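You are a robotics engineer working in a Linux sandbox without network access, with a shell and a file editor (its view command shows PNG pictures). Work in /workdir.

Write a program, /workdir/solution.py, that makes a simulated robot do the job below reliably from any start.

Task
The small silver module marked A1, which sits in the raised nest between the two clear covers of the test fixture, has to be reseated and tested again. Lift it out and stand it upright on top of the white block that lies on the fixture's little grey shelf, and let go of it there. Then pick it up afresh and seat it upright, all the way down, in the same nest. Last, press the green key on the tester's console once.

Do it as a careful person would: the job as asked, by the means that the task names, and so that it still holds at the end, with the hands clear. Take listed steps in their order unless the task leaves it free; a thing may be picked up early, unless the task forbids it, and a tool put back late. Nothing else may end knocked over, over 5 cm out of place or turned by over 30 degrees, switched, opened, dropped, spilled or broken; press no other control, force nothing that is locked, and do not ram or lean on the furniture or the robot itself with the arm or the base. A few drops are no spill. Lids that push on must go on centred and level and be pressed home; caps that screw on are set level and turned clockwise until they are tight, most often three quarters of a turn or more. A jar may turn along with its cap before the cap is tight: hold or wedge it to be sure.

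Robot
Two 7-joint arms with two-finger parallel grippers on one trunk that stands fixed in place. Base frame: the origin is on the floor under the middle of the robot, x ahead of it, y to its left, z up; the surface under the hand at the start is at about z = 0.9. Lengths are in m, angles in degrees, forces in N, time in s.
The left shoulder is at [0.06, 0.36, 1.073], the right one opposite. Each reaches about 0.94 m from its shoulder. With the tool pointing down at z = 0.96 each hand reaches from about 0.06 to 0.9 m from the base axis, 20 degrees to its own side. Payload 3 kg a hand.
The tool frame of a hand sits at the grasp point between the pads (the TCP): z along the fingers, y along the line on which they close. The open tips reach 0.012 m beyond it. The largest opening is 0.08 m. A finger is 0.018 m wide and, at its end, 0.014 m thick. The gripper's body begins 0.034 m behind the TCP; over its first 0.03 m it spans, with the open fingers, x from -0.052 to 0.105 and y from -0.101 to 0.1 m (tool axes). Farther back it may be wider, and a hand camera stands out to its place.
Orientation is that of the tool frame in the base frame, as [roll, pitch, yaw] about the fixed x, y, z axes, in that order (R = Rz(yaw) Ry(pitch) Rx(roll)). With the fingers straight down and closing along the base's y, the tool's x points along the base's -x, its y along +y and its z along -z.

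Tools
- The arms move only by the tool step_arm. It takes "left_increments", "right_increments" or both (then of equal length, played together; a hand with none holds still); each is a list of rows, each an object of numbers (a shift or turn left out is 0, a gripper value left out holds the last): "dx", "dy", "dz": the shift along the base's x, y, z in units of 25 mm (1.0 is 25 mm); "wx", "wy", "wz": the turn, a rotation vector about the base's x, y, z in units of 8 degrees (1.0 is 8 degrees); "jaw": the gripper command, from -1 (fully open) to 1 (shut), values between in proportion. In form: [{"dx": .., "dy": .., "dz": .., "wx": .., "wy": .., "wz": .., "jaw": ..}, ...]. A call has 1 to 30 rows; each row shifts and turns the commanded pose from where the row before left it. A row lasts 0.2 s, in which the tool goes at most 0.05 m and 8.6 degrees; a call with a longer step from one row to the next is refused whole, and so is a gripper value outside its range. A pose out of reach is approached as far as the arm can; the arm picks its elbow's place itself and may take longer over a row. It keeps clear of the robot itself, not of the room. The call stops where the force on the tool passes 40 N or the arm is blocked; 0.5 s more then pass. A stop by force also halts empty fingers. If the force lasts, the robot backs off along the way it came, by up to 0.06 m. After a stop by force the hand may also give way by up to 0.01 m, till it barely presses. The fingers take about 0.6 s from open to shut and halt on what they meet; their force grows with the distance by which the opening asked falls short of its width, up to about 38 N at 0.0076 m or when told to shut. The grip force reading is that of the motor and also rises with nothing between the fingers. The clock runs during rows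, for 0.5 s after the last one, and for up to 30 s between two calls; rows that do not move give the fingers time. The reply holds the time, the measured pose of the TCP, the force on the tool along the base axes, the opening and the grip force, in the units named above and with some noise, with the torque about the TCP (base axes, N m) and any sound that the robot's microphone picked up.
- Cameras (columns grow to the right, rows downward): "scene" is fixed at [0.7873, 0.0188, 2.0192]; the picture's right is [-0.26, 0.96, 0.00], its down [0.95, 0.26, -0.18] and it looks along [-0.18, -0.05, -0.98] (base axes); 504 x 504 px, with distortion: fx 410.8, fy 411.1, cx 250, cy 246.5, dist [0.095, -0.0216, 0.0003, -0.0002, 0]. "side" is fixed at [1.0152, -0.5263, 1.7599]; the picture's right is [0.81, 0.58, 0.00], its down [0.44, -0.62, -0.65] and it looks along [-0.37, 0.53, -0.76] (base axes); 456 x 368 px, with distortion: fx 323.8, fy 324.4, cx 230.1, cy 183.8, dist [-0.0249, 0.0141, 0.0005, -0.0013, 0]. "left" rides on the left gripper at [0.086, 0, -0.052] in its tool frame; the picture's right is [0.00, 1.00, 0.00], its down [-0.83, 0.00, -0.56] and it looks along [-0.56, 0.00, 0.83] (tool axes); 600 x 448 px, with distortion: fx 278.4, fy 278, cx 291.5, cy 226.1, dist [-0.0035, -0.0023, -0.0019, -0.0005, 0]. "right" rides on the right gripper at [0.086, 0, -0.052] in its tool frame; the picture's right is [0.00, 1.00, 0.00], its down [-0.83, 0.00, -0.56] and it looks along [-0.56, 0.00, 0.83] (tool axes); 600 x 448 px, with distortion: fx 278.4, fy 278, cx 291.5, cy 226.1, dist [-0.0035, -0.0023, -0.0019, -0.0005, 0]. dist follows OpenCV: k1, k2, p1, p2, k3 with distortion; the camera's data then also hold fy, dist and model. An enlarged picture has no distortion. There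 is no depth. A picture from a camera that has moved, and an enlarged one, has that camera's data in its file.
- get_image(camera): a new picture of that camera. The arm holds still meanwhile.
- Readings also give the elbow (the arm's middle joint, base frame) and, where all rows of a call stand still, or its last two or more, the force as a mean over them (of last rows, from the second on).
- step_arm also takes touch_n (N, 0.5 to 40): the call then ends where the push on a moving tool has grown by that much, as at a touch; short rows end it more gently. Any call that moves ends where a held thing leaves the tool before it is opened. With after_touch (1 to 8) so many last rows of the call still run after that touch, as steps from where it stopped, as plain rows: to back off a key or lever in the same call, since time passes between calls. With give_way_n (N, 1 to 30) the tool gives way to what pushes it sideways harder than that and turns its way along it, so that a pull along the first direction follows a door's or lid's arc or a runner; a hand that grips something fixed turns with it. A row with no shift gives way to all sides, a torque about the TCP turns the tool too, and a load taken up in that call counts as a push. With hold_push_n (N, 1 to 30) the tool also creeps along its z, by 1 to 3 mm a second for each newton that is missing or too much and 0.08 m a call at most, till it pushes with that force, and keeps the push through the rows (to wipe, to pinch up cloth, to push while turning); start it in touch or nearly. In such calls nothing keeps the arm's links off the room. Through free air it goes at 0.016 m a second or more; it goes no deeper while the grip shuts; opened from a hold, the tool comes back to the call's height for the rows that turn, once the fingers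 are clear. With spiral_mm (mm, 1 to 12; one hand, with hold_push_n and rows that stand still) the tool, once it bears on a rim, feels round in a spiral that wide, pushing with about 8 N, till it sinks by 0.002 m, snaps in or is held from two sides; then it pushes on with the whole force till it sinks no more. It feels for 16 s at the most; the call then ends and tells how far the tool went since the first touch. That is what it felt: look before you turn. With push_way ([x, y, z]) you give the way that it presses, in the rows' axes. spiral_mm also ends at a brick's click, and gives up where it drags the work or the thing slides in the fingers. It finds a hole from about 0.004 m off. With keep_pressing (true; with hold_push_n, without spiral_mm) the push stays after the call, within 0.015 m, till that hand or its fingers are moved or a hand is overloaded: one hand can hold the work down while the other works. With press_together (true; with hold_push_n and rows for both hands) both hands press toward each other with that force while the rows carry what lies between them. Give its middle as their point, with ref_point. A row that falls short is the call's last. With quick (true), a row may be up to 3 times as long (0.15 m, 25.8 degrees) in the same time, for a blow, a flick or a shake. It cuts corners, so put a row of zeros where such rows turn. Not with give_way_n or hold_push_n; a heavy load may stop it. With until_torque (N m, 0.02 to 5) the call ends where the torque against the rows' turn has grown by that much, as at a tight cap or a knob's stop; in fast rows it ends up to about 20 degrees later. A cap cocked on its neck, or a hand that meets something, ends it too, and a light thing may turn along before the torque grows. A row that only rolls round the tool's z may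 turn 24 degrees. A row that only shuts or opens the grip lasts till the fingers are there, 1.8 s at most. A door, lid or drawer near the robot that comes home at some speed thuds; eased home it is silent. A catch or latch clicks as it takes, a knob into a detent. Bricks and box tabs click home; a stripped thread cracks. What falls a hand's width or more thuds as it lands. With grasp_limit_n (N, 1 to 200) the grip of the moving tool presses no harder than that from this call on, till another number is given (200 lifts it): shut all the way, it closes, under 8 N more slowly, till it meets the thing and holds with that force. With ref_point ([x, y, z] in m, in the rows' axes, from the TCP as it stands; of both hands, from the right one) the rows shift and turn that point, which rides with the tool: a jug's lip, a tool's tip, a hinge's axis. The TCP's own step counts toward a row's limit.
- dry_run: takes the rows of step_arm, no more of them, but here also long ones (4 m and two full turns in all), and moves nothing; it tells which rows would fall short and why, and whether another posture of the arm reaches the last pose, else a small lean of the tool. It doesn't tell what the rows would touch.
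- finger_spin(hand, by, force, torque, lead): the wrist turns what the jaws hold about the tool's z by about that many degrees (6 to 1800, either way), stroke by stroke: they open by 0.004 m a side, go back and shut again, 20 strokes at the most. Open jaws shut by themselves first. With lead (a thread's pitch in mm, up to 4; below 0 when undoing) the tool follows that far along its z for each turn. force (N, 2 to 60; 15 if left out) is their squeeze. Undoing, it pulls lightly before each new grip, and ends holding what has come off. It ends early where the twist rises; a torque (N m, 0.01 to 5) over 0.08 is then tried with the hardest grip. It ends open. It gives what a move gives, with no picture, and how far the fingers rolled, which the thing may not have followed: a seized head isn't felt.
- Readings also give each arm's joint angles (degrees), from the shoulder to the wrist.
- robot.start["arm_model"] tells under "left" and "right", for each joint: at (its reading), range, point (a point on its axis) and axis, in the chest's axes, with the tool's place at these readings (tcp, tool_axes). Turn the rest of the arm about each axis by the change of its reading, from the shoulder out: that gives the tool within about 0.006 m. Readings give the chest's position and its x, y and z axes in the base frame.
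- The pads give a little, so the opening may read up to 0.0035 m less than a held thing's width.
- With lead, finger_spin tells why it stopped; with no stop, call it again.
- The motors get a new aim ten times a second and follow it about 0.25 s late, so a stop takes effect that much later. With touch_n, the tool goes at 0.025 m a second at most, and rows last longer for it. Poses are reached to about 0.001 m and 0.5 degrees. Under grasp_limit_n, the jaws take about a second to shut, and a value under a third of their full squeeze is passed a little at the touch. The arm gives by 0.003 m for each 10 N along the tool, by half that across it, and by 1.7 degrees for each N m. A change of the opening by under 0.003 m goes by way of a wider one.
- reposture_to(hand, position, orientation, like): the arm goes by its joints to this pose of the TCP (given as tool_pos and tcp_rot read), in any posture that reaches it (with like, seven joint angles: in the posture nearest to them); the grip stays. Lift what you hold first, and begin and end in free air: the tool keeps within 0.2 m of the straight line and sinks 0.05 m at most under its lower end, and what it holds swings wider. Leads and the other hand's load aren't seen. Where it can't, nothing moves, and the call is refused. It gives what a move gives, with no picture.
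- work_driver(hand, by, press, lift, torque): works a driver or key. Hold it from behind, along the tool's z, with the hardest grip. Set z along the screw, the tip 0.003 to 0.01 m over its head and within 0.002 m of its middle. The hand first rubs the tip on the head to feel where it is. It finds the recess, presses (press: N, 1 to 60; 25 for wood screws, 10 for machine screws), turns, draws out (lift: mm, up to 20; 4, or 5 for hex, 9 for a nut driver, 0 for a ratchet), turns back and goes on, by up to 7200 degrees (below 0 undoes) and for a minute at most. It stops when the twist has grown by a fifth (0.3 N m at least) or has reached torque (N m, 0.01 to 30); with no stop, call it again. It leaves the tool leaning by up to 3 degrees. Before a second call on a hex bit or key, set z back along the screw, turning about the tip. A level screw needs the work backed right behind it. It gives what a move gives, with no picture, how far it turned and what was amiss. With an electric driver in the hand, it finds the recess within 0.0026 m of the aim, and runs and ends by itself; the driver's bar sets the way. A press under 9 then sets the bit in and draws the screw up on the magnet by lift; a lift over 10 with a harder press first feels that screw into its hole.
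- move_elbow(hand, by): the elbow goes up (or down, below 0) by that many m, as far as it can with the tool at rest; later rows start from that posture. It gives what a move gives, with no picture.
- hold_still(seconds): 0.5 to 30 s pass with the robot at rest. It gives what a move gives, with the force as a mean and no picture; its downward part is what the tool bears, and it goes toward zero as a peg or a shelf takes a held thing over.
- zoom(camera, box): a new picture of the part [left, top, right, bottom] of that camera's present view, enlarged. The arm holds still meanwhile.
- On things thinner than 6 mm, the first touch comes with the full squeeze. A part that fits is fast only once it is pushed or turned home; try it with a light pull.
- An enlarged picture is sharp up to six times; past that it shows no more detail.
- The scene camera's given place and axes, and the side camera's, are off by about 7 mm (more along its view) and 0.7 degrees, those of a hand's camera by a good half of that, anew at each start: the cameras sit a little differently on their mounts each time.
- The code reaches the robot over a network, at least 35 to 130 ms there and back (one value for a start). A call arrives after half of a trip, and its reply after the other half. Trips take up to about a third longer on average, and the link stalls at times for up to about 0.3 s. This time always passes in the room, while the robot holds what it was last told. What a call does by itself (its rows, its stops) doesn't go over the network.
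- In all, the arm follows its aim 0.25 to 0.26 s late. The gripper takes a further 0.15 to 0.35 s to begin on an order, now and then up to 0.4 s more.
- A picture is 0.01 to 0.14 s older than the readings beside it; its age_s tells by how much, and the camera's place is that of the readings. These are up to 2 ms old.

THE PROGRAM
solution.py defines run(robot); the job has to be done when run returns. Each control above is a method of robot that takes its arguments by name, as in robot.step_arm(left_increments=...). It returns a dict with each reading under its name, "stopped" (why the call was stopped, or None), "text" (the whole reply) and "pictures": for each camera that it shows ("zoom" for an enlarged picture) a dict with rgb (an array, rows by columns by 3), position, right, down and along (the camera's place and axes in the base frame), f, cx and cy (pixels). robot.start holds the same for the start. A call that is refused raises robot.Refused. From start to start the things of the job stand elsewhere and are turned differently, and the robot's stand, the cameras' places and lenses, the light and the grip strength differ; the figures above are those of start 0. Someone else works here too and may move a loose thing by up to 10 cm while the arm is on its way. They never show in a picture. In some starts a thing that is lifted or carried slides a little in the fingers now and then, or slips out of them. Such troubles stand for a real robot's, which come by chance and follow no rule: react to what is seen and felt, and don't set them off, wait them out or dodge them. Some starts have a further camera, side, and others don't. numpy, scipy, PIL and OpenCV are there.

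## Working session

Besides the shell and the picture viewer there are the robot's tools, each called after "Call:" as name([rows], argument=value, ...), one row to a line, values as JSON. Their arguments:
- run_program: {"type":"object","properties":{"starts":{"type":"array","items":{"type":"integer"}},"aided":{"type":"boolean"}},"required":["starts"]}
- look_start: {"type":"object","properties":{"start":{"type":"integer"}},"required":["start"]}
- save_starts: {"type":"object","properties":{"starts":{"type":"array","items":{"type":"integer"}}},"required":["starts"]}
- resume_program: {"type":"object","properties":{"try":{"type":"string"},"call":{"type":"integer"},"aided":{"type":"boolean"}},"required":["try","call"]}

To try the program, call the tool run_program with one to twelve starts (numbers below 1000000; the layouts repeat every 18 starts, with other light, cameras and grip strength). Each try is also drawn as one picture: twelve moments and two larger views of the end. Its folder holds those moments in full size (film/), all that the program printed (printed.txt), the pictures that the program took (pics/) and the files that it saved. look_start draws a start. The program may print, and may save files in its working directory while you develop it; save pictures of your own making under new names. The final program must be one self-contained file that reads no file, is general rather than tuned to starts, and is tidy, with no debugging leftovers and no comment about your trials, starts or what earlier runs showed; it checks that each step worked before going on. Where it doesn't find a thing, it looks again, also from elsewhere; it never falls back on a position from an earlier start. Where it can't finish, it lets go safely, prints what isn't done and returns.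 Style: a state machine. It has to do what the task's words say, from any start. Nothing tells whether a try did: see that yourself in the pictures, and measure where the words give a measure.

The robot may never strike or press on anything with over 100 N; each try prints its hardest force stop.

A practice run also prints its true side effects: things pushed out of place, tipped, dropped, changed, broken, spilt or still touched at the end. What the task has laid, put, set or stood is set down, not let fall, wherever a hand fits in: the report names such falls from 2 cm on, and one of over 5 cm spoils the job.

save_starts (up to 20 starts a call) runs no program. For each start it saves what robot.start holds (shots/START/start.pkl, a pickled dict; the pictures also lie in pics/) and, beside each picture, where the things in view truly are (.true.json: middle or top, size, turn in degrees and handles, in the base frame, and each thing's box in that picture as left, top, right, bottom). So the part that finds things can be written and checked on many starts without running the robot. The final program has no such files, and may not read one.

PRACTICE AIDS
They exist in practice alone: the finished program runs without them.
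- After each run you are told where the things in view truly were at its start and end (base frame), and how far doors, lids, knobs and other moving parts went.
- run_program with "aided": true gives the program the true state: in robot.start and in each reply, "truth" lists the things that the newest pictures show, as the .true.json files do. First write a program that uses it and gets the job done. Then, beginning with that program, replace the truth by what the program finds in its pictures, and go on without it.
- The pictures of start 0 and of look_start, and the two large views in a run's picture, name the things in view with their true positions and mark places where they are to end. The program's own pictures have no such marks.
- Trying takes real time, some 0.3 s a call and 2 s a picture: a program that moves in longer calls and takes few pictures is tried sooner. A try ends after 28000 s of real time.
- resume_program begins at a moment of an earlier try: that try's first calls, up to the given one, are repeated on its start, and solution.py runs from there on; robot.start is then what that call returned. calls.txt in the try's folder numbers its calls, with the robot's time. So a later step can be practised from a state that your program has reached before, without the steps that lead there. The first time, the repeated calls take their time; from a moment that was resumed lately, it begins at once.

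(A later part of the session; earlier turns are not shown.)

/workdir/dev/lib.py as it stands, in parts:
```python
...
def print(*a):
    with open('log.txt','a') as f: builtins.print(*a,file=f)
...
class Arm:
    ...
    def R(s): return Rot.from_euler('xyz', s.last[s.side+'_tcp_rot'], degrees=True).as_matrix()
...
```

```bash
cd /workdir; cat dev/cal.py; cat dev/e6b.py; cat dev/crop.py; cat dev/mont.py; ls runs/009_start0 runs/008_start0 runs/003_start0
```

```text
import pickle, numpy as np, cv2
from scipy.optimize import least_squares
from scipy.spatial.transform import Rotation as Rot
O=pickle.load(open('runs/003_start0/out.pkl','rb'))
P={k:list(v['pictures'].values())[0] for k,v in O.items()}
def T(col,row,pts): return {k:(u-600*col,v-448*row) for k,(u,v) in pts.items()}
obs={
'az':T(0,0,dict(BR=(284,193),BL=(367,194),TL=(365,240),TR=(285,239),sR=(112,292),sL=(532,293),pR=(294,351),pL=(351,351))),
'bz':T(1,0,dict(BR=(878,233),BL=(973,233),TL=(969,273),TR=(881,272),sR=(724,260),sL=(1116,261))),
'dz':T(0,1,dict(BL=(353,797),BR=(412,748),TR=(374,708),TL=(315,756),pL=(211,623),pR=(253,582),sL=(72,665))),
'ez':T(1,1,dict(TL=(887,738),TR=(966,738),BR=(966,794),BL=(887,794),pL=(894,570),pR=(957,570),sL=(689,484),sR=(1152,481))),
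'fz':T(2,1,dict(TL=(1488,773),TR=(1569,773),BR=(1568,823),BL=(1489,823),pL=(1496,609),pR=(1561,609),sL=(1289,490),sR=(1753,486))),
'gz':T(0,2,dict(BL=(262,1080),BR=(213,1139),TL=(309,1113),TR=(259,1170),sL=(580,1000),sR=(290,1271))),
'iz':T(2,2,dict(BR=(1476,1085),BL=(1563,1085),TL=(1560,1129),TR=(1477,1129),sR=(1310,1131),sL=(1720,1133),pR=(1487,1224),pL=(1545,1224))),
'hz':T(1,2,dict(pL=(1050,1137),pR=(1047,1185))),
'cz':T(2,0,dict(pR=(1400,245),pL=(1400,291),sL=(1378,320))),
}
def cam(p,c):
    A=np.array([p['right'],p['down'],p['along']]).T
    return p['position']+A@c[:3], A@Rot.from_rotvec(c[3:6]).as_matrix()
def proj(p,c,X):
    o,A=cam(p,c); d=(np.asarray(X)-o)@A
    return np.stack([p['cx']+p['f']*d[...,0]/d[...,2],p['cy']+p.get('fy',p['f'])*d[...,1]/d[...,2]],-1)
names=sorted({n for o in obs.values() for n in o})
def res(x):
    X=dict(zip(names,x[6:].reshape(-1,3)))
    return np.concatenate([proj(P[k],x,X[n])-uv for k,o in obs.items() for n,uv in o.items()])
def tri(o,c=None):
    c=CAL if c is None else c
    r=least_squares(lambda X:np.concatenate([proj(P[k],c,X)-uv for k,uv in o.items()]),[0.848,-0.329,0.96])
    return np.round((r.x-[0.848,-0.329,0.946])*1000,2), np.round(r.fun,1)
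r=least_squares(res,np.r_[np.zeros(6),np.tile([0.848,-0.329,0.96],len(names))],loss='soft_l1')
CAL=r.x[:6]
if __name__=='__main__':
    print(np.round(r.x[:3]*1000,2),np.degrees(r.x[3:6]),np.sqrt(np.mean(r.fun**2)))
    for n,X in zip(names,r.x[6:].reshape(-1,3)): print(n,np.round((X-[0.848,-0.329,0.946])*1000,2))
    print(np.round(r.fun,1))
def run(robot):
    R=Arm(robot,'right'); L=Arm(robot,'left')
    up=np.array([0,0,1.])
    M=np.array([0.848,-0.329,0.946]); B=np.array([0.649,-0.179,0.973])
    G=np.array([-0.006,0,0.0225]); Q=rot(180,17)
    def z(n,X,size=0.075,arm=R): return zoomat(robot,n,arm,X,size)
    def aim(X,yaw,tilt,dist):
        Rt=Rot.from_euler('z',yaw,degrees=True).as_matrix()@rot(0,tilt)
        ray=Rt@np.array([-0.563,0,0.8265])
        return X-dist*ray-Rt@[0.086,0,-0.052],Rt
    R.move(R.cp+0.03*up,None,step=0.02,jaw=-1)
    C=B+0.014*up
    p,Rt=aim(C,180,-30,0.17); R.move(p,Rt); z('top',C)
    for yaw in (180,135,90,45,0,-45,-90):
        p,Rt=aim(C,yaw,0,0.17); p[2]=max(p[2],1.06); R.move(p,Rt); z(f'a{yaw}',C)
        if yaw%90==0:
            p2,Rt2=aim(C,yaw,28 if yaw!=180 else 15,0.2); p2[2]=max(p2[2],1.05)
            R.move(p2,Rt2); z(f'l{yaw}',C); shot(robot,f'w{yaw}','right'); R.move(p,Rt)
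    R.move(B+G+0.08*up,rot(0,0)); R.move(B+G+0.03*up,rot(0,0),jaw=-0.1); R.move(B+G,None,step=0.01); R.jaw(0,n=4)
    R.move([0.6,-0.15,1.15],None)
    R.move([0.55,-0.03,1.15],rot(0,0,80))
    p,Rt=aim(np.array([0.55,-0.015,1.15]),-90,30,0.25); L.move([0.5,0.25,1.25],rot(0,0)); L.move(p,Rt)
    z('bottom',R.pos+[0,0.012,0],0.09,L); shot(robot,'hand','left')
    L.move([0.5,0.3,1.3],None); shot(robot,'hand2','left')
import sys, cv2, numpy as np
def crop(f,box,k=3):
    im=cv2.imread(f) if isinstance(f,str) else f
    l,t,r,b=box
    c=cv2.resize(im[t:b,l:r],None,fx=k,fy=k,interpolation=cv2.INTER_CUBIC)
    c=np.clip(255*(c/255.)**0.75,0,255).astype(np.uint8)
    for x in range((l+19)//20*20,r,20):
        X=int((x-l+.5)*k); cv2.line(c,(X,0),(X,8),(0,255,255),1); cv2.putText(c,str(x),(X-12,20),0,0.38,(0,255,255),1)
        for y in range((t+19)//20*20,b,20):
            Y=int((y-t+.5)*k); cv2.circle(c,(X,Y),1,(0,0,255),-1)
    for y in range((t+19)//20*20,b,20):
        Y=int((y-t+.5)*k); cv2.line(c,(0,Y),(8,Y),(0,255,255),1); cv2.putText(c,str(y),(10,Y+4),0,0.38,(0,255,255),1)
    return c
if __name__=='__main__':
    cv2.imwrite(sys.argv[1],crop(sys.argv[2],[int(a) for a in sys.argv[3:7]],float(sys.argv[7])))
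import sys, cv2, numpy as np
def mont(files,out,cols=3,size=(600,448)):
    ims=[]
    for f in files:
        im=cv2.imread(f) if isinstance(f,str) else f
        c=np.zeros((size[1],size[0],3),np.uint8)
        k=min(size[0]/im.shape[1],size[1]/im.shape[0])
        if abs(k-1)>0.01: im=cv2.resize(im,None,fx=k,fy=k,interpolation=cv2.INTER_AREA if k<1 else cv2.INTER_CUBIC)
        im=im[:size[1],:size[0]]
        c[:im.shape[0],:im.shape[1]]=im
        if isinstance(f,str): cv2.putText(c,'/'.join(f.split('/')[-3:])[-34:],(4,14),0,0.5,(0,255,255),1)
        ims.append(c)
    while len(ims)%cols: ims.append(np.zeros_like(ims[0]))
    cv2.imwrite(out,np.vstack([np.hstack(ims[i:i+cols]) for i in range(0,len(ims),cols)]))
if __name__=='__main__':
    mont(sys.argv[3:],sys.argv[1],int(sys.argv[2]))
runs/003_start0:
calls.txt
film
film.png
out.pkl
pics
printed.txt
solution.py
v_a.png
v_az.png
v_b.png
v_bz.png
v_c.png
v_cz.png
v_d.png
v_dz.png
v_e.png
v_e_side.png
v_ez.png
v_f.png
v_f_side.png
v_fz.png
v_g.png
v_gz.png
v_h.png
v_hz.png
v_i.png
v_iz.png

runs/008_start0:
calls.txt
film
film.png
log.txt
out.pkl
pics
printed.txt
solution.py
v_a-45.png
v_a-90.png
v_a0.png
v_a135.png
v_a180.png
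v_a45.png
v_a90.png
v_bottom.png
v_hand.png
v_hand2.png
v_l-90.png
v_l0.png
v_l180.png
v_l90.png
v_s0.png
v_s1.png
v_s2.png
v_s3.png
v_s4.png
v_s5.png
v_top.png
v_w-90.png
v_w0.png
v_w180.png
v_w90.png

runs/009_start0:
calls.txt
film
film.png
log.txt
out.pkl
pics
printed.txt
solution.py
v_a-45.png
v_a-90.png
v_a0.png
v_a135.png
v_a180.png
v_a45.png
v_a90.png
v_bottom.png
v_hand.png
v_hand2.png
v_l-90.png
v_l0.png
v_l180.png
v_l90.png
v_top.png
v_w-90.png
v_w0.png
v_w180.png
v_w90.png
```

```bash
cd /workdir; mkdir -p tmp; python3 dev/mont.py tmp/m.png 3 runs/009_start0/v_{top,l180,l90,l0,l-90,a135,a45,a-45,bottom}.png; python3 dev/mont.py tmp/m2.png 3 runs/008_start0/v_s{0,1,2,3,4,5}.png
```

```text
(no output)
```

View /workdir/tmp/m.png

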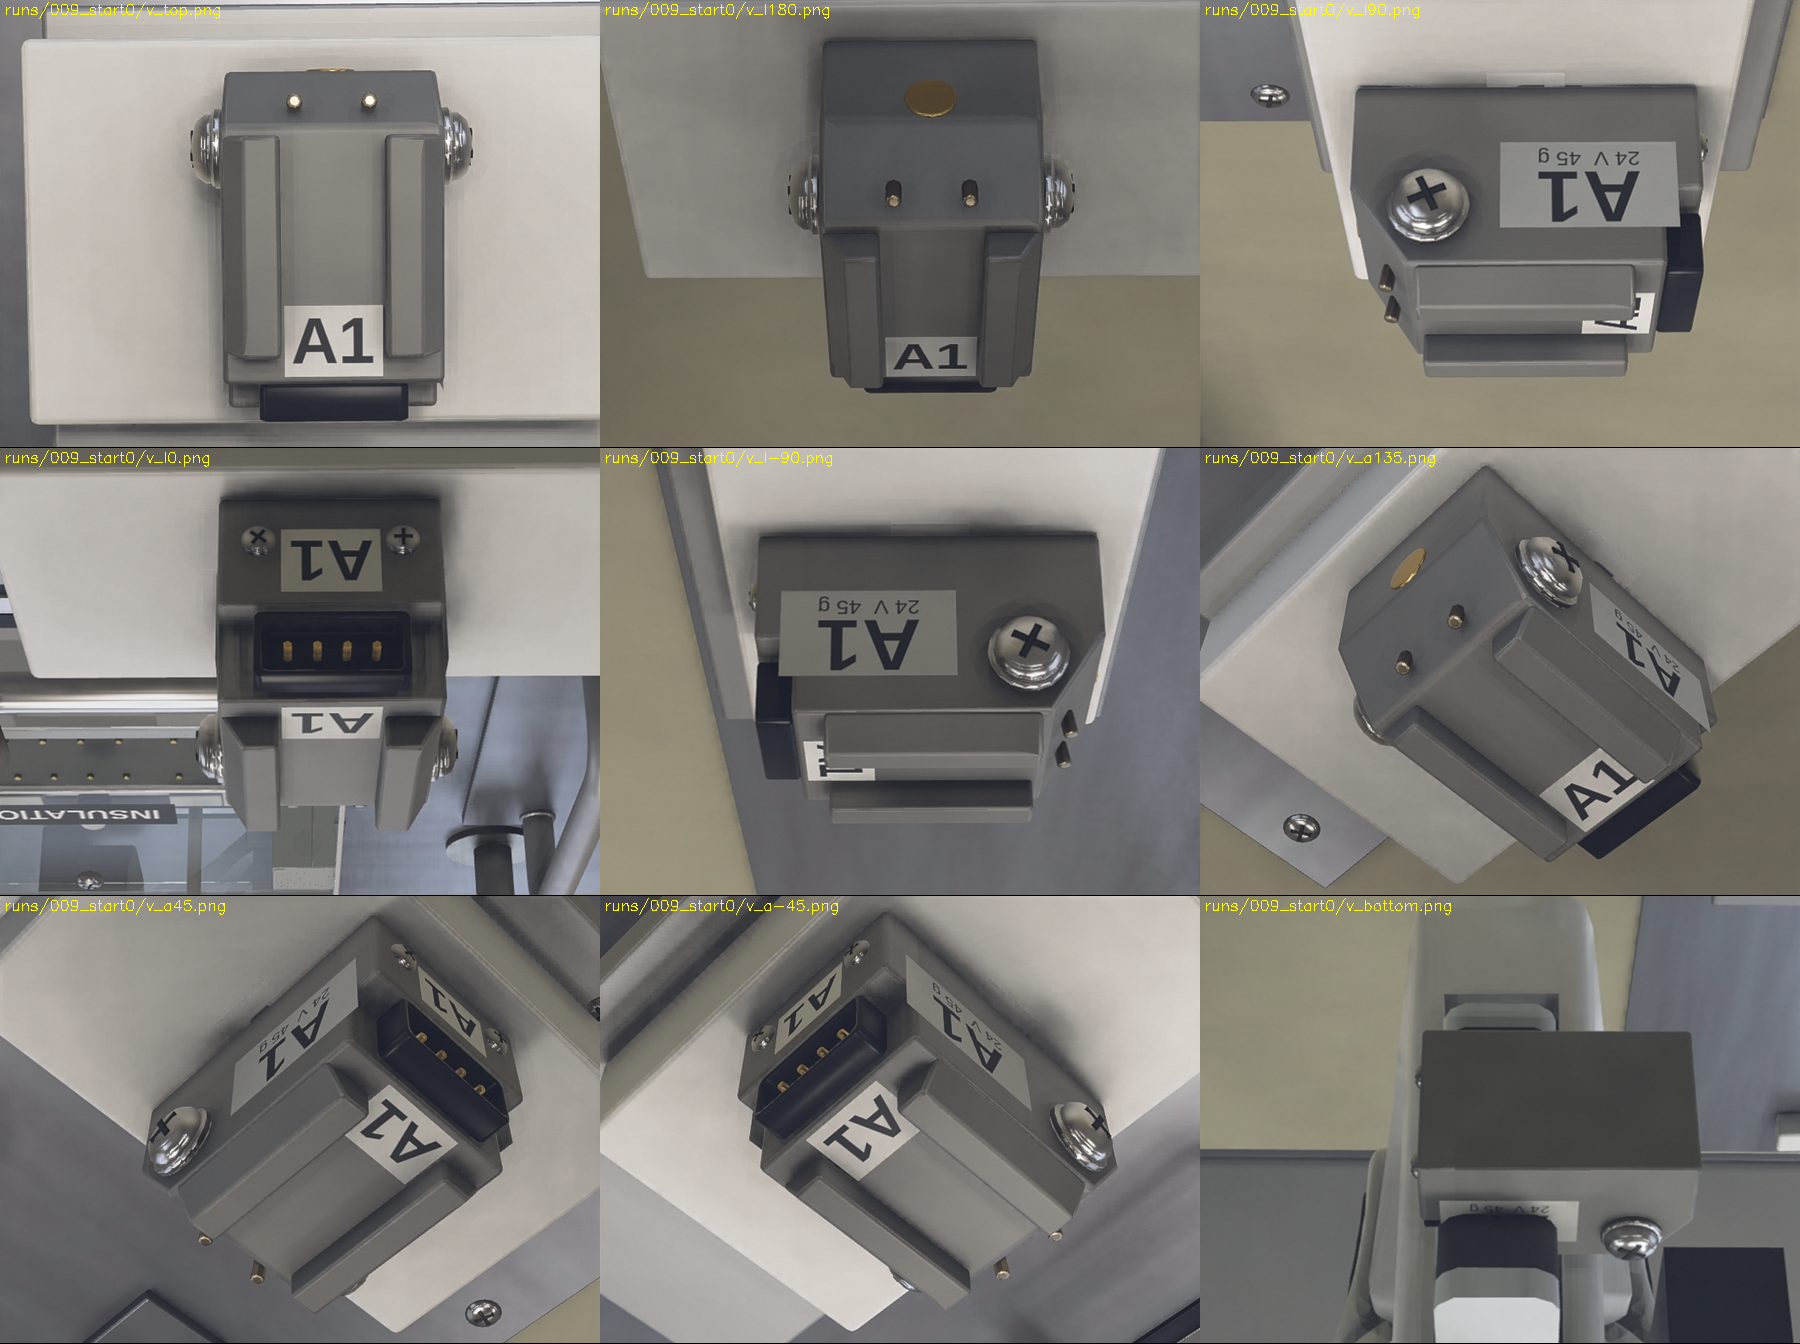

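View /workdir/tmp/m2.png

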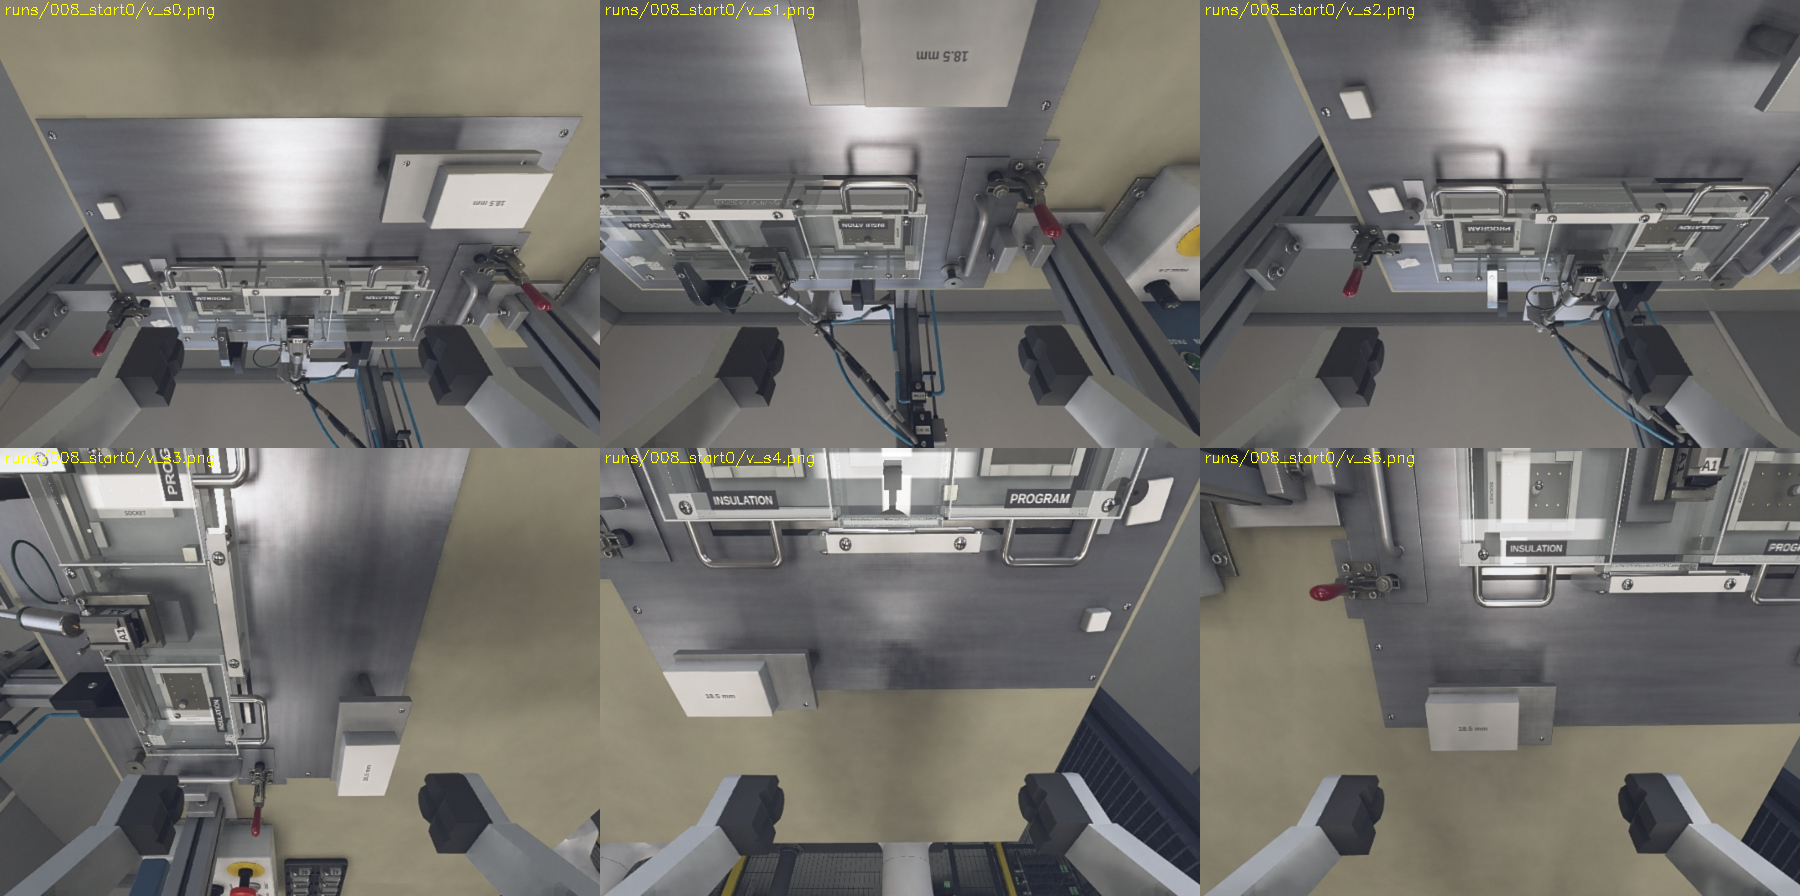

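```bash
cd /workdir; python3 - <<'E'
import pickle, numpy as np
O=pickle.load(open('runs/009_start0/out.pkl','rb'))
for k in ['l0','w0']:
    p=list(O[k]['pictures'].values())[0]
    print(k,{a:(b if a!='rgb' else b.shape) for a,b in p.items()})
print([k for k in O['l0']])
S=pickle.load(open('shots/0/start.pkl','rb'))
m=S['arm_model']['right']
print(m)
for i in range(18):
    S=pickle.load(open(f'shots/{i}/start.pkl','rb'))
    print(i,[(c,S['pictures'][c]['rgb'].shape[:2],round(S['pictures'][c]['f'])) for c in ('left','right')],S['chest position'],S['right_tool_pos'])
E
grep -h "dry_run" -r dev/*.py | head -3
```

```text
l0 {'position': array([ 0.4695, -0.1813,  1.0807]), 'right': array([-0.0049,  1.    ,  0.0019]), 'down': array([4.675e-01, 7.000e-04, 8.840e-01]), 'along': array([ 0.884 ,  0.0051, -0.4675]), 'f': 1611.5, 'cx': 294.1, 'cy': 214.8, 'age_s': 0.044, 'rgb': (447, 600, 3)}
w0 {'position': array([ 0.4695, -0.1812,  1.0806]), 'right': array([-0.0049,  1.    ,  0.0018]), 'down': array([4.677e-01, 7.000e-04, 8.839e-01]), 'along': array([ 0.8839,  0.0051, -0.4677]), 'f': 278.4, 'cx': 291.5, 'cy': 226.1, 'fy': 278.0, 'dist': array([-0.0035, -0.0023, -0.0019, -0.0005,  0.    ]), 'model': 'radial', 'age_s': 0.024, 'rgb': (448, 600, 3)}
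['stopped', 'text', '5.79 times; it has an f, cx and cy of its own', 'pictures']
{'at': [13.69, -21.79, 8.05, 107.48, 2.99, 94.11, 21.36], 'range': [[-164.0, 164.0], [-99.0, 99.0], [-164.0, 164.0], [6.0, 174.0], [-164.0, 164.0], [-33.0, 179.0], [-209.0, 119.0]], 'point': [[0.06, -0.36, 0.0], [0.06, -0.36, 0.0], [-0.0539, -0.3878, 0.2934], [0.017, -0.3586, 0.3237], [0.3666, -0.2171, 0.4334], [0.3666, -0.2171, 0.4334], [0.4485, -0.185, 0.3264]], 'axis': [[0.0, 0.0, 1.0], [-0.2366, 0.9716, 0.0], [-0.3606, -0.0878, 0.9286], [-0.3606, 0.9313, -0.052], [0.9288, 0.3636, 0.0715], [-0.3646, 0.9312, 0.0], [-0.0002, 0.0, -1.0]], 'slides': [False, False, False, False, False, False, False], 'tcp': [0.4485, -0.185, 0.2264], 'tool_axes': [[-1.0, -0.0004, 0.0002], [-0.0004, 1.0, 0.0], [-0.0002, 0.0, -1.0]]}
0 [('left', (448, 600), 278), ('right', (448, 600), 278)] [0.0001, -0.0001, 1.073] [0.4485, -0.1848, 1.2995]
1 [('left', (448, 600), 278), ('right', (448, 600), 278)] [-0.0002, 0.0, 1.073] [0.5831, -0.2591, 1.2837]
2 [('left', (448, 600), 278), ('right', (448, 600), 278)] [0.0001, -0.0001, 1.0731] [0.4678, -0.1285, 1.3267]
3 [('left', (448, 600), 278), ('right', (448, 600), 278)] [0.0001, -0.0001, 1.073] [0.6347, -0.2807, 1.2807]
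4 [('left', (448, 600), 278), ('right', (448, 600), 278)] [-0.0, 0.0, 1.073] [0.6183, -0.2149, 1.2836]
5 [('left', (448, 600), 278), ('right', (448, 600), 278)] [-0.0001, -0.0, 1.073] [0.5704, -0.1921, 1.2507]
6 [('left', (448, 600), 278), ('right', (448, 600), 278)] [-0.0, -0.0001, 1.0731] [0.553, -0.1647, 1.3172]
7 [('left', (448, 600), 278), ('right', (448, 600), 278)] [-0.0, -0.0, 1.0729] [0.5894, -0.2732, 1.2462]
8 [('left', (448, 600), 278), ('right', (448, 600), 278)] [0.0002, -0.0001, 1.0729] [0.5067, -0.2107, 1.2395]
9 [('left', (448, 600), 278), ('right', (448, 600), 278)] [0.0001, 0.0, 1.0733] [0.6268, -0.2616, 1.2219]
10 [('left', (448, 600), 278), ('right', (448, 600), 278)] [0.0001, -0.0001, 1.073] [0.4927, -0.1778, 1.2355]
11 [('left', (448, 600), 278), ('right', (448, 600), 278)] [0.0, -0.0001, 1.073] [0.5226, -0.2176, 1.2464]
12 [('left', (448, 600), 278), ('right', (448, 600), 278)] [0.0, 0.0001, 1.073] [0.5914, -0.2219, 1.2942]
13 [('left', (448, 600), 278), ('right', (448, 600), 278)] [-0.0001, -0.0, 1.073] [0.6002, -0.2913, 1.2434]
14 [('left', (448, 600), 278), ('right', (448, 600), 278)] [0.0001, 0.0, 1.0731] [0.4706, -0.2243, 1.2561]
15 [('left', (448, 600), 278), ('right', (448, 600), 278)] [-0.0, -0.0001, 1.0731] [0.5004, -0.1377, 1.2272]
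16 [('left', (448, 600), 278), ('right', (448, 600), 278)] [0.0001, -0.0002, 1.0729] [0.4565, -0.1648, 1.3259]
17 [('left', (448, 600), 278), ('right', (448, 600), 278)] [-0.0001, -0.0, 1.073] [0.529, -0.2159, 1.2823]
```

```bash
mkdir -p /workdir/src && cd /workdir && cat > src/p1_geometry.py <<'E'
import enum
import itertools

import cv2
import numpy as np
from scipy.spatial import ConvexHull
from scipy.spatial.transform import Rotation

MM = 0.001
X, Y, Z = np.eye(3)


# ---------------------------------------------------------------- geometry

def frame(position=(0, 0, 0), rotation=np.eye(3)):
    """A pose as a 4 x 4 matrix."""
    pose = np.eye(4)
    pose[:3, :3], pose[:3, 3] = rotation, position
    return pose


def turn(axis, degrees):
    return Rotation.from_rotvec(np.radians(degrees) * np.asarray(axis, float)).as_matrix()


def shifted(pose, by):
    return frame(by) @ pose


def nudges(steps):
    """Poses from rows of a shift (m) and a rotation vector (rad)."""
    steps = np.atleast_2d(steps)
    poses = np.tile(np.eye(4), (len(steps), 1, 1))
    poses[:, :3, :3] = Rotation.from_rotvec(steps[:, 3:]).as_matrix()
    poses[:, :3, 3] = steps[:, :3]
    return poses


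def place(pose, points):
    """Points carried from the axes of a pose, or of a stack of poses, to those outside."""
    points = np.asarray(points, float)
    moved = np.atleast_2d(points) @ np.swapaxes(pose[..., :3, :3], -1, -2) + pose[..., None, :3, 3]
    return moved[..., 0, :] if points.ndim == 1 else moved


def unit(vectors):
    return vectors / (np.linalg.norm(vectors, axis=-1, keepdims=True) + 1e-12)


def angle(a, b):
    return np.degrees(np.arccos(np.clip(unit(a) @ unit(b), -1, 1)))


def heading(pose):
    return np.degrees(np.arctan2(pose[1, 0] - pose[0, 1], pose[0, 0] + pose[1, 1]))


def levelled(pose):
    return frame(pose[:3, 3], turn(Z, heading(pose)))


def along(a, b, spacing):
    """Evenly spaced points between two points, and the direction at each."""
    count = max(1, int(round(np.linalg.norm(b - a) / spacing)))
    share = (np.arange(count)[:, None] + 0.5) / count
    return a + share * (b - a), np.tile(unit(b - a), (count, 1))


class Solid:
    """A convex body."""

    def __init__(self, corners):
        self.corners = np.asarray(corners, float)
        self.planes = np.unique(ConvexHull(self.corners).equations.round(6), axis=0)

    def at(self, pose):
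        return Solid(place(pose, self.corners))

    def gap(self, points):
        """How far the points are outside (below 0: inside)."""
        return (points @ self.planes[:, :3].T + self.planes[:, 3]).max(-1)

    def hides(self, points, eye):
        near = points @ self.planes[:, :3].T + self.planes[:, 3] + 0.1 * MM
        far = self.planes[:, :3] @ eye + self.planes[:, 3] + 0.1 * MM
        with np.errstate(divide='ignore', invalid='ignore'):
            crossing = near / (near - far)
        enters = np.where(near > far, crossing, 0).max(1)
        leaves = np.where(near < far, crossing, 1).min(1)
        return np.maximum(enters, 0) < np.minimum(leaves, 1)

    def edges(self):
        touching = np.abs(self.corners @ self.planes[:, :3].T + self.planes[:, 3]) < 0.01 * MM
        return [(self.corners[i], self.corners[j])
                for i, j in itertools.combinations(range(len(self.corners)), 2)
                if (touching[i] & touching[j]).sum() >= 2]


def box(xs, ys, zs):
    """A box from its limits in mm."""
    return Solid(np.array(list(itertools.product(xs, ys, zs))) * MM)


class Shape:
    """What a thing looks like: points on the edges of its solids and on the outlines of its marks.

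    A mark is a closed outline in mm, with its brighter side to the left as seen from outside
    if it is `shaded`.
    """

    def __init__(self, solids, spacing, shaded=(), plain=(), hiding=()):
        self.solids = list(solids) + list(hiding)
        pieces = [(*self._creases(solids, a, b, spacing), False) for solid in solids for a, b in solid.edges()]
        for outlines, signed in ((shaded, True), (plain, False)):
            for outline in outlines:
                outline = np.asarray(outline) * MM
                pieces += [(*along(a, b, spacing * 0.7), signed) for a, b in zip(outline, np.roll(outline, -1, 0))]
        self.points = np.vstack([points for points, _, _ in pieces])
        self.tangents = np.vstack([tangents for _, tangents, _ in pieces])
        self.signed = np.concatenate([np.full(len(points), signed) for points, _, signed in pieces])
        self.middle = (self.points.min(0) + self.points.max(0)) / 2

    @staticmethod
    def _creases(solids, a, b, spacing):
        """The points of an edge at which the joined solids are neither flat nor closed."""
        points, tangents = along(a, b, spacing)
        across = np.linalg.svd(tangents[:1])[2][1:]
        round_it = np.radians(np.arange(3.0, 360, 10))
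        ring = points[:, None] + 0.1 * MM * np.column_stack([np.cos(round_it), np.sin(round_it)]) @ across
        filled = np.any([solid.gap(ring) < 0 for solid in solids], 0).sum(1)
        keep = (filled != 18) & (filled != 36)
        return points[keep], tangents[keep]

    def visible(self, pose, view):
        """Indices of the points that the view should show."""
        eye = place(np.linalg.inv(pose), view.pose[:3, 3])
        world = place(pose, self.points)
        shown = view.holds(world) & (np.abs((unit(self.points - eye) * self.tangents).sum(1)) < 0.95)
        for solid in self.solids:
            shown &= ~solid.hides(self.points, eye)
        for solid in view.hiding:
            shown &= ~solid.hides(world, view.pose[:3, 3])
        return np.flatnonzero(shown)
E
cat > src/p3_vision.py <<'E'


# ---------------------------------------------------------------- seeing

class Camera:
    """A hand camera, with the correction for how it really sits on its mount."""

    def __init__(self):
        self.mount = np.eye(4)


class View:
    """One picture with its edges."""

    WAYS = 16

    def __init__(self, picture, camera, hiding=()):
        self.rgb, self.camera, self.hiding = picture['rgb'], camera, hiding
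        axes = np.column_stack([picture['right'], picture['down'], picture['along']])
        self.given = frame(picture['position'], Rotation.from_matrix(axes).as_matrix())
        self.f, self.centre = picture['f'], np.array([picture['cx'], picture['cy']])
        self.size = np.array(self.rgb.shape[1::-1])
        self.grey = np.log(self.rgb.mean(2, dtype=np.float32) + 12)
        smooth = cv2.GaussianBlur(self.grey, (0, 0), 1.2)
        self.slope = np.dstack([cv2.Sobel(smooth, -1, 1, 0), cv2.Sobel(smooth, -1, 0, 1)]) / 8
        self.faint = max(2.5 * float(np.percentile(np.linalg.norm(self.slope, axis=2), 35)), 0.004)
        self._distances = None

    @property
    def pose(self):
        return self.given @ self.camera.mount

    def pixels(self, local):
        return self.centre + self.f * local[..., :2] / np.maximum(local[..., 2:], 1e-3)

    def project(self, points):
        return self.pixels(place(np.linalg.inv(self.pose), points))

    def ray(self, pixels):
        flat = (np.asarray(pixels) - self.centre) / self.f
        return unit(np.concatenate([flat, np.ones_like(flat[..., :1])], -1) @ self.pose[:3, :3].T)

    def scale(self, point):
        """Pixels to the metre at a point."""
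        return self.f / np.linalg.norm(point - self.pose[:3, 3])

    def holds(self, points):
        pixels = self.project(points)
        return ((pixels > 3) & (pixels < self.size - 4)).all(-1)

    def evidence(self, blur):
        """At half size, for each way that an edge may run: how near such an edge is."""
        if self._distances is None:
            slope = (self.slope * (100 / self.faint)).clip(-30000, 30000).astype(np.int16)
            edges = cv2.Canny(slope[..., 0].copy(), slope[..., 1].copy(), 100, 160, L2gradient=True) > 0
            way = np.arctan2(self.slope[..., 0], -self.slope[..., 1]) + np.pi
            self._distances = np.array([
                cv2.distanceTransform(np.uint8(~(edges & (np.cos(way - 2 * np.pi * k / self.WAYS) > 0.94))),
                                      cv2.DIST_L2, 3)[::2, ::2] for k in range(self.WAYS)])
        signed = 1 / (1 + (np.minimum(self._distances, 1e4) / max(blur, 1.5)) ** 2)
        either = np.maximum(signed, np.roll(signed, self.WAYS // 2, 0))
        return np.array([either - either.mean(0), signed - signed.mean(0)])

    def outline(self, shape, poses, chosen):
        """Pixels of the chosen points of a shape, and the way that its edges run there."""
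        relative = np.linalg.inv(self.pose) @ poses
        pixels = self.pixels(place(relative, shape.points[chosen]))
        ahead = self.pixels(place(relative, shape.points[chosen] + 0.2 * MM * shape.tangents[chosen]))
        return pixels, ahead - pixels

    def match(self, shape, pose, chosen, reach):
        """For each chosen point: its normal, the nearest fitting edge along it, and how clear that edge is."""
        pixels, runs = self.outline(shape, pose, chosen)
        normals = unit(runs[:, ::-1] * [1, -1])
        offsets = np.arange(-int(reach) - 1, int(reach) + 2)
        line = (pixels[:, None] + offsets[:, None] * normals[:, None]).astype(np.float32)
        slope = cv2.remap(self.slope, line[..., 0], line[..., 1], cv2.INTER_LINEAR)
        rise = (slope * normals[:, None]).sum(2)
        rise = np.where(shape.signed[chosen, None], rise, np.abs(rise))
        before, middle, after = rise[:, :-2], rise[:, 1:-1], rise[:, 2:]
        peak = (middle > before) & (middle >= after) & (middle > 0.9 * np.linalg.norm(slope[:, 1:-1], axis=2))
        clear = np.where(peak, middle ** 2 / (middle ** 2 + self.faint ** 2), 0)
        best = (clear * np.abs(middle) ** 0.3 / (1 + (2 * offsets[1:-1] / reach) ** 2)).argmax(1)
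        before, middle, after, clear = (a[np.arange(len(best)), best] for a in (before, middle, after, clear))
        fine = 0.5 * (before - after) / np.minimum(before - 2 * middle + after, -1e-9)
        return normals, pixels + normals * (offsets[best + 1] + fine.clip(-1, 1))[:, None], clear


def spread(shift, tilt, yaw, rise=None):
    """How far a pose may be off in its own axes, from mm and degrees."""
    return np.array([shift * MM, shift * MM, (shift if rise is None else rise) * MM, *np.radians([tilt, tilt, yaw])])


def about(shape, steps):
    """Nudges that turn a shape about its middle."""
    return frame(shape.middle) @ nudges(steps) @ frame(-shape.middle)


def fit(shape, views, pose, slack, reach, calibrate=False):
    """Pull a shape on to the edges in the views. Returns its pose and the share of its edges that were found."""
    camera, probes = views[0].camera, np.eye(6) * 1e-5
    freedom = np.concatenate([slack, spread(6, 0.6, 0.6) if calibrate else np.full(6, 1e-9)])
    moved = np.zeros(12)
    for shrink in (1, 0.7, 0.5, 0.35, 0.25, 0.2, 0.2):
        rows, misses, weights, found = [], [], [], []
        for view in views:
            chosen = shape.visible(pose, view)
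            if len(chosen) < 10:
                continue
            width = max(reach * shrink * view.scale(pose[:3, 3]), 2.5)
            normals, targets, clear = view.match(shape, pose, chosen, width)
            relative = np.linalg.inv(view.pose) @ pose
            varied = np.concatenate([[relative], relative @ about(shape, probes), nudges(-probes) @ relative])
            across = ((view.pixels(place(varied, shape.points[chosen])) - targets) * normals).sum(2)
            rows.append((across[1:] - across[0]).T / 1e-5)
            misses.append(across[0])
            weights.append(clear / (1 + (3 * across[0] / width) ** 2) / width ** 2)
            found.append(clear)
        if not rows:
            return pose, 0.0
        rows, misses, weights = np.vstack(rows) * freedom, np.concatenate(misses), np.concatenate(weights)
        step = -np.linalg.solve((rows.T * weights) @ rows + np.eye(12), (rows.T * weights) @ misses + moved)
        moved += step
        pose = pose @ about(shape, (step * freedom)[:6])[0]
        if calibrate:
            camera.mount = camera.mount @ nudges((step * freedom)[6:])[0]
    return pose, float(np.concatenate(found).mean())


def search(shape, views, guesses, slack, grain, tries=4000):
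    """Find a shape within `slack` of any of the guesses, down to `grain` (m). Returns as fit does."""
    random = np.random.default_rng(0)
    lever = np.array([1, 1, 1, *[np.linalg.norm(shape.points - shape.middle, axis=1).mean()] * 3])
    blur = grain
    while np.prod(np.maximum(slack * lever / (1.5 * blur), 1)) > tries:
        blur *= 1.2
    crowds = [guess @ about(shape, slack * random.uniform(-1, 1, (tries, 6))) for guess in guesses]
    shown = [[random.permutation(shape.visible(guess, view))[:150] for view in views] for guess in guesses]

    def scores(poses, points, maps):
        total = np.zeros(len(poses))
        for view, chosen, evidence in zip(views, points, maps):
            pixels, runs = view.outline(shape, poses, chosen)
            column, row = np.moveaxis((pixels.clip(0, view.size - 2) / 2 + 0.5).astype(int), -1, 0)
            way = np.rint(np.arctan2(runs[..., 1], runs[..., 0]) / (2 * np.pi) * View.WAYS).astype(int) % View.WAYS
            inside = ((pixels > 0) & (pixels < view.size)).all(-1)
            total += (evidence[shape.signed[chosen].astype(int), way, row, column] * inside).sum(1)
        return total / max(sum(map(len, points)), 30)

    def maps_at(blur):
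        return [view.evidence(blur * view.scale(guesses[0][:3, 3])) for view in views]

    maps, best = maps_at(blur), []
    for crowd, points in zip(crowds, shown):
        marks = np.concatenate([scores(crowd[i:i + 2000], points, maps) for i in range(0, tries, 2000)])
        best += [(marks[i], crowd[i], points) for i in np.argsort(-marks)[:40]]
    best = sorted(best, key=lambda entry: -entry[0])[:60]
    for _ in range(3 + int(np.log(blur / grain) / np.log(1.4))):
        stride, climbed = np.minimum(blur / lever, slack / 2), []
        for _, pose, points in best:
            crowd = pose @ about(shape, stride * np.vstack([np.zeros(6), random.normal(0, 0.8, (80, 6))]))
            marks = scores(crowd, points, maps)
            climbed.append((marks.max(), crowd[marks.argmax()], points))
        best = sorted(climbed, key=lambda entry: -entry[0])[:max(5, len(best) * 2 // 3)]
        blur = max(blur / 1.4, grain)
        maps = maps_at(blur)
    return max((fit(shape, views, pose, slack, 3 * grain) for _, pose, _ in best[:5]), key=lambda result: result[1])
E
cat > dev/vis.py <<'E'
import numpy as np, cv2, pickle
def load(run):
    return pickle.load(open(f'/workdir/runs/{run}/out.pkl','rb'))
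def pic(r): return list(r['pictures'].values())[0]
def overlay(S,view,shape,pose,k=1,gamma=0.8):
    im=np.clip(255*(view.rgb[...,::-1]/255.)**gamma,0,255).astype(np.uint8)
    if k!=1: im=cv2.resize(im,None,fx=k,fy=k,interpolation=cv2.INTER_CUBIC)
    im=np.ascontiguousarray(im)
    ch=shape.visible(pose,view)
    if len(ch):
        px,_=view.outline(shape,pose,ch)
        _,_,clear=view.match(shape,pose,ch,2.5)
        for p,c in zip(px,clear):
            q=((p+0.5)*k-0.5)*16
            cv2.circle(im,(int(q[0]),int(q[1])),14,(0,255,0) if c>0.5 else (0,0,255),-1,cv2.LINE_AA,4)
    return im
def ortho(S,view,pose,origin,u,v,ur,vr,k=14,gamma=0.7,step=2):
    "orthophoto of the plane origin+a*u+b*v (mm, object axes), v up"
    a=np.arange(ur[0],ur[1],1/k); b=np.arange(vr[1],vr[0],-1/k)
    P=(np.array(origin)+a[None,:,None]*np.array(u)+b[:,None,None]*np.array(v))*0.001
    px=view.project(S.place(pose,P.reshape(-1,3))).reshape(len(b),len(a),2).astype(np.float32)
    im=cv2.remap(view.rgb[...,::-1].copy(),px[...,0],px[...,1],cv2.INTER_CUBIC)
    im=np.clip(255*(im/255.)**gamma,0,255).astype(np.uint8)
    for x in range(int(np.ceil(ur[0]/step))*step,int(ur[1]),step):
        c=int(round((x-ur[0])*k))
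        if x%(2*step)==0: cv2.putText(im,str(x),(c-8,10),0,0.36,(0,255,255),1)
        for y in range(int(np.ceil(vr[0]/step))*step,int(vr[1]),step):
            r=int(round((vr[1]-y)*k)); cv2.circle(im,(c,r),1 if x%(2*step)==0 and y%(2*step)==0 else 0,(0,0,255),-1)
            if y%(2*step)==0: cv2.putText(im,str(y),(0,r+4),0,0.36,(0,255,255),1)
    return im
def grid(ims,cols):
    h=max(i.shape[0] for i in ims); w=max(i.shape[1] for i in ims)
    ims=[np.pad(i,((0,h-i.shape[0]),(0,w-i.shape[1]),(0,0))) for i in ims]
    while len(ims)%cols: ims.append(np.zeros_like(ims[0]))
    return np.vstack([np.hstack(ims[i:i+cols]) for i in range(0,len(ims),cols)])
def parts(*names):
    import types
    m=types.ModuleType('S')
    exec(compile(''.join(open(f'/workdir/src/{n}.py').read() for n in names),'S','exec'),m.__dict__)
    return m
def show(T):
    from scipy.spatial.transform import Rotation as R
    return f"{np.round(T[:3,3]*1000,2)} {np.round(R.from_matrix(T[:3,:3]).as_euler('xyz',degrees=True),2)}"
E
cat > dev/m1.py <<'E'
import sys; sys.path.insert(0,'dev')
from vis import *
import time
S=parts('p1_geometry','p3_vision')
O=load('009_start0')
cam=S.Camera(); cam.mount=S.nudges(np.r_[np.array([-2.67,-1.62,9.81])*1e-3,np.radians([-0.159,-0.139,0.254])])[0]
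names=['top','l180','l90','l0','l-90','a180','a135','a90','a45','a0','a-45','a-90']
V={n:S.View(pic(O[n]),cam) for n in names}
def prism(prof,ys): return S.Solid(np.array([(x,y,z) for x,z in prof for y in ys])*1e-3)
body=prism([(-15,0),(20,0),(20,16),(14,25),(-15,25)],(-12.5,12.5))
step=S.box((-20,-14),(-12.5,12.5),(0,13))
ridges=[S.Solid(np.array([(x,s*y,z) for x in (-12,13) for y,z in [(6,24),(6,28),(9,28),(11.5,25),(11.5,24)]])*1e-3) for s in (1,-1)]
con=S.box((-19.4,-14),(-8.5,8.5),(15,23))
lab=[[(-14.1,-5.5,25),(-6.2,-5.5,25),(-6.2,5.5,25),(-14.1,5.5,25)]]
M=S.Shape([body,step,con]+ridges,1e-3,shaded=lab)
t=time.time()
views=[V[n] for n in ('top','l90','l0')]
T,q=S.search(M,views,[S.frame([0.649,-0.179,0.973])],S.spread(10,2,10,3),0.5e-3); print(show(T),q,time.time()-t)
T,q=S.fit(M,list(V.values()),T,S.spread(5,5,5),1.5e-3,True); print(show(T),q,show(cam.mount),time.time()-t)
pickle.dump((T,cam.mount),open('tmp/m1.pkl','wb'))
cv2.imwrite('tmp/m.png',grid([overlay(S,V[n],M,T) for n in ['top','l180','l90','l0','l-90','a45']],3))
E
python3 dev/m1.py
```

```text
[ 648.99 -179.37  972.21] [-0.43  0.15  0.46] 0.5992242084838489 1.9475302696228027
[ 648.7  -179.39  972.23] [-0.6   0.57  0.63] 0.5741638215782787 [-3.35 -1.52 10.72] [-0.13  0.11 -0.04] 2.196882724761963
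```

View /workdir/tmp/m.png

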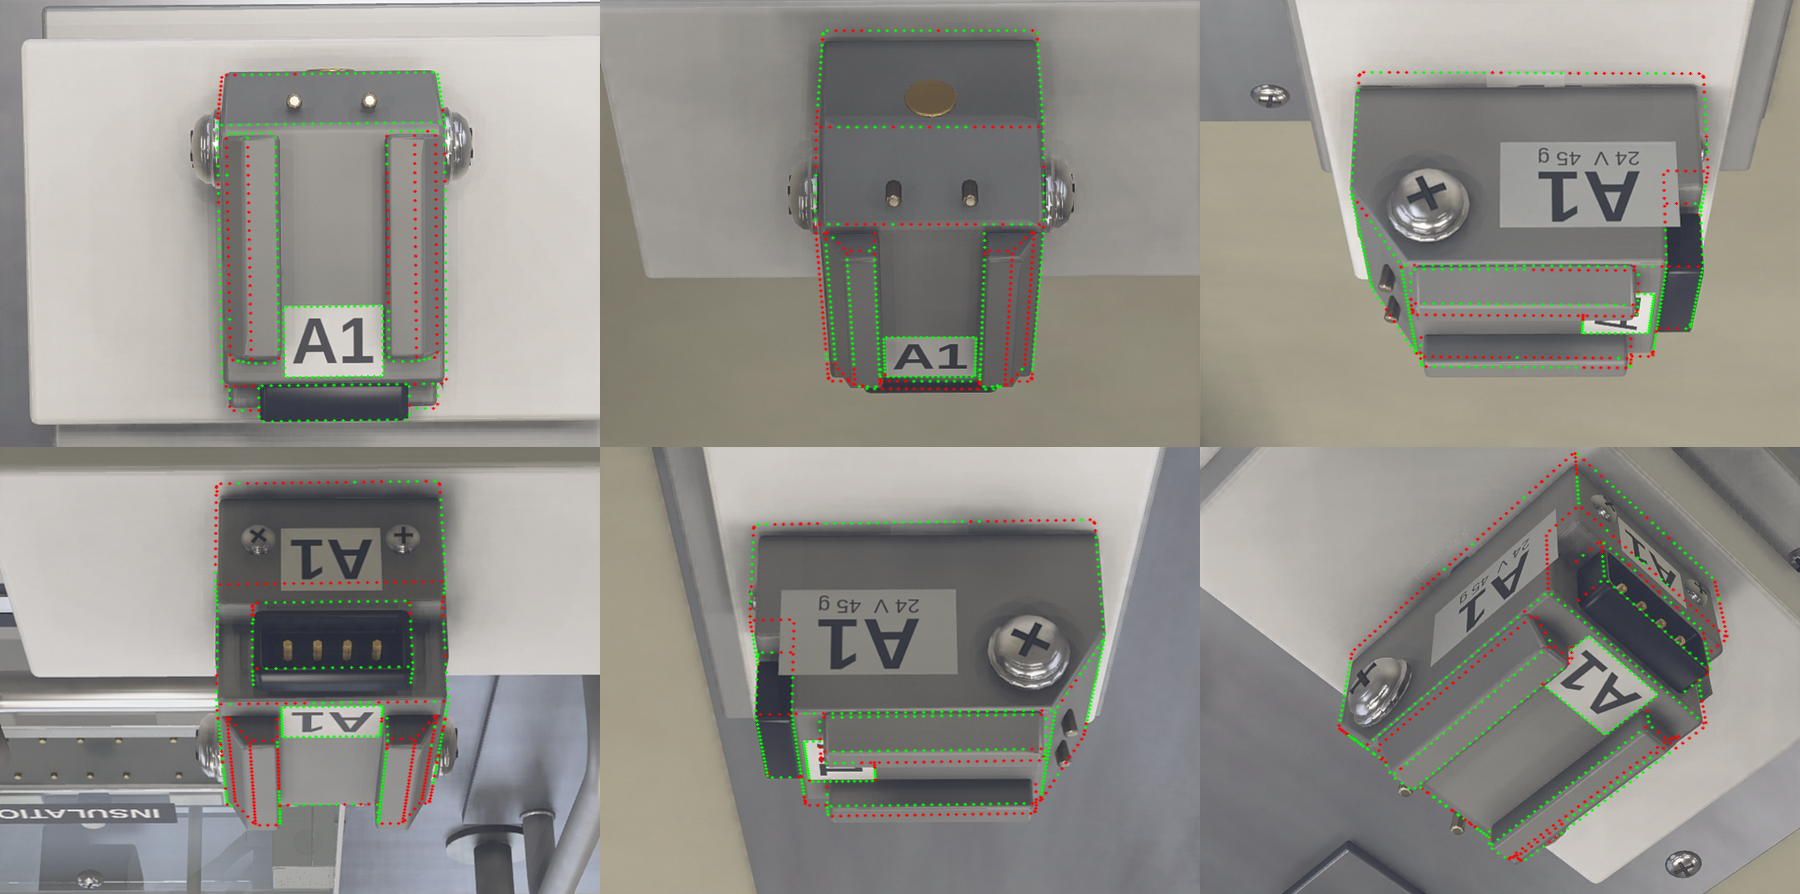

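```bash
cd /workdir && cat > dev/m2.py <<'E'
import sys; sys.path.insert(0,'dev')
from vis import *
S=parts('p1_geometry','p3_vision')
O=load('009_start0')
cam=S.Camera(); T,cam.mount=pickle.load(open('tmp/m1.pkl','rb'))
names=['top','l180','l90','l0','l-90']
V={n:S.View(pic(O[n]),cam) for n in names}
T=T@S.frame([0,0,0.002])
ims=[ortho(S,V['top'],T,(0,0,23),(0,1,0),(-1,0,0),(-7,7),(4.5,16),k=50,step=1),
ortho(S,V['l90'],T,(0,-12.3,0),(1,0,0),(0,0,1),(-23,23),(-2,30),k=17),
ortho(S,V['l-90'],T,(0,12.3,0),(-1,0,0),(0,0,1),(-23,23),(-2,30),k=17),
ortho(S,V['l0'],T,(-19.8,0,0),(0,-1,0),(0,0,1),(-16,16),(-2,26),k=20)]
cv2.imwrite('tmp/m.png',grid(ims,2))
E
python3 dev/m2.py
```

```text
(no output)
```

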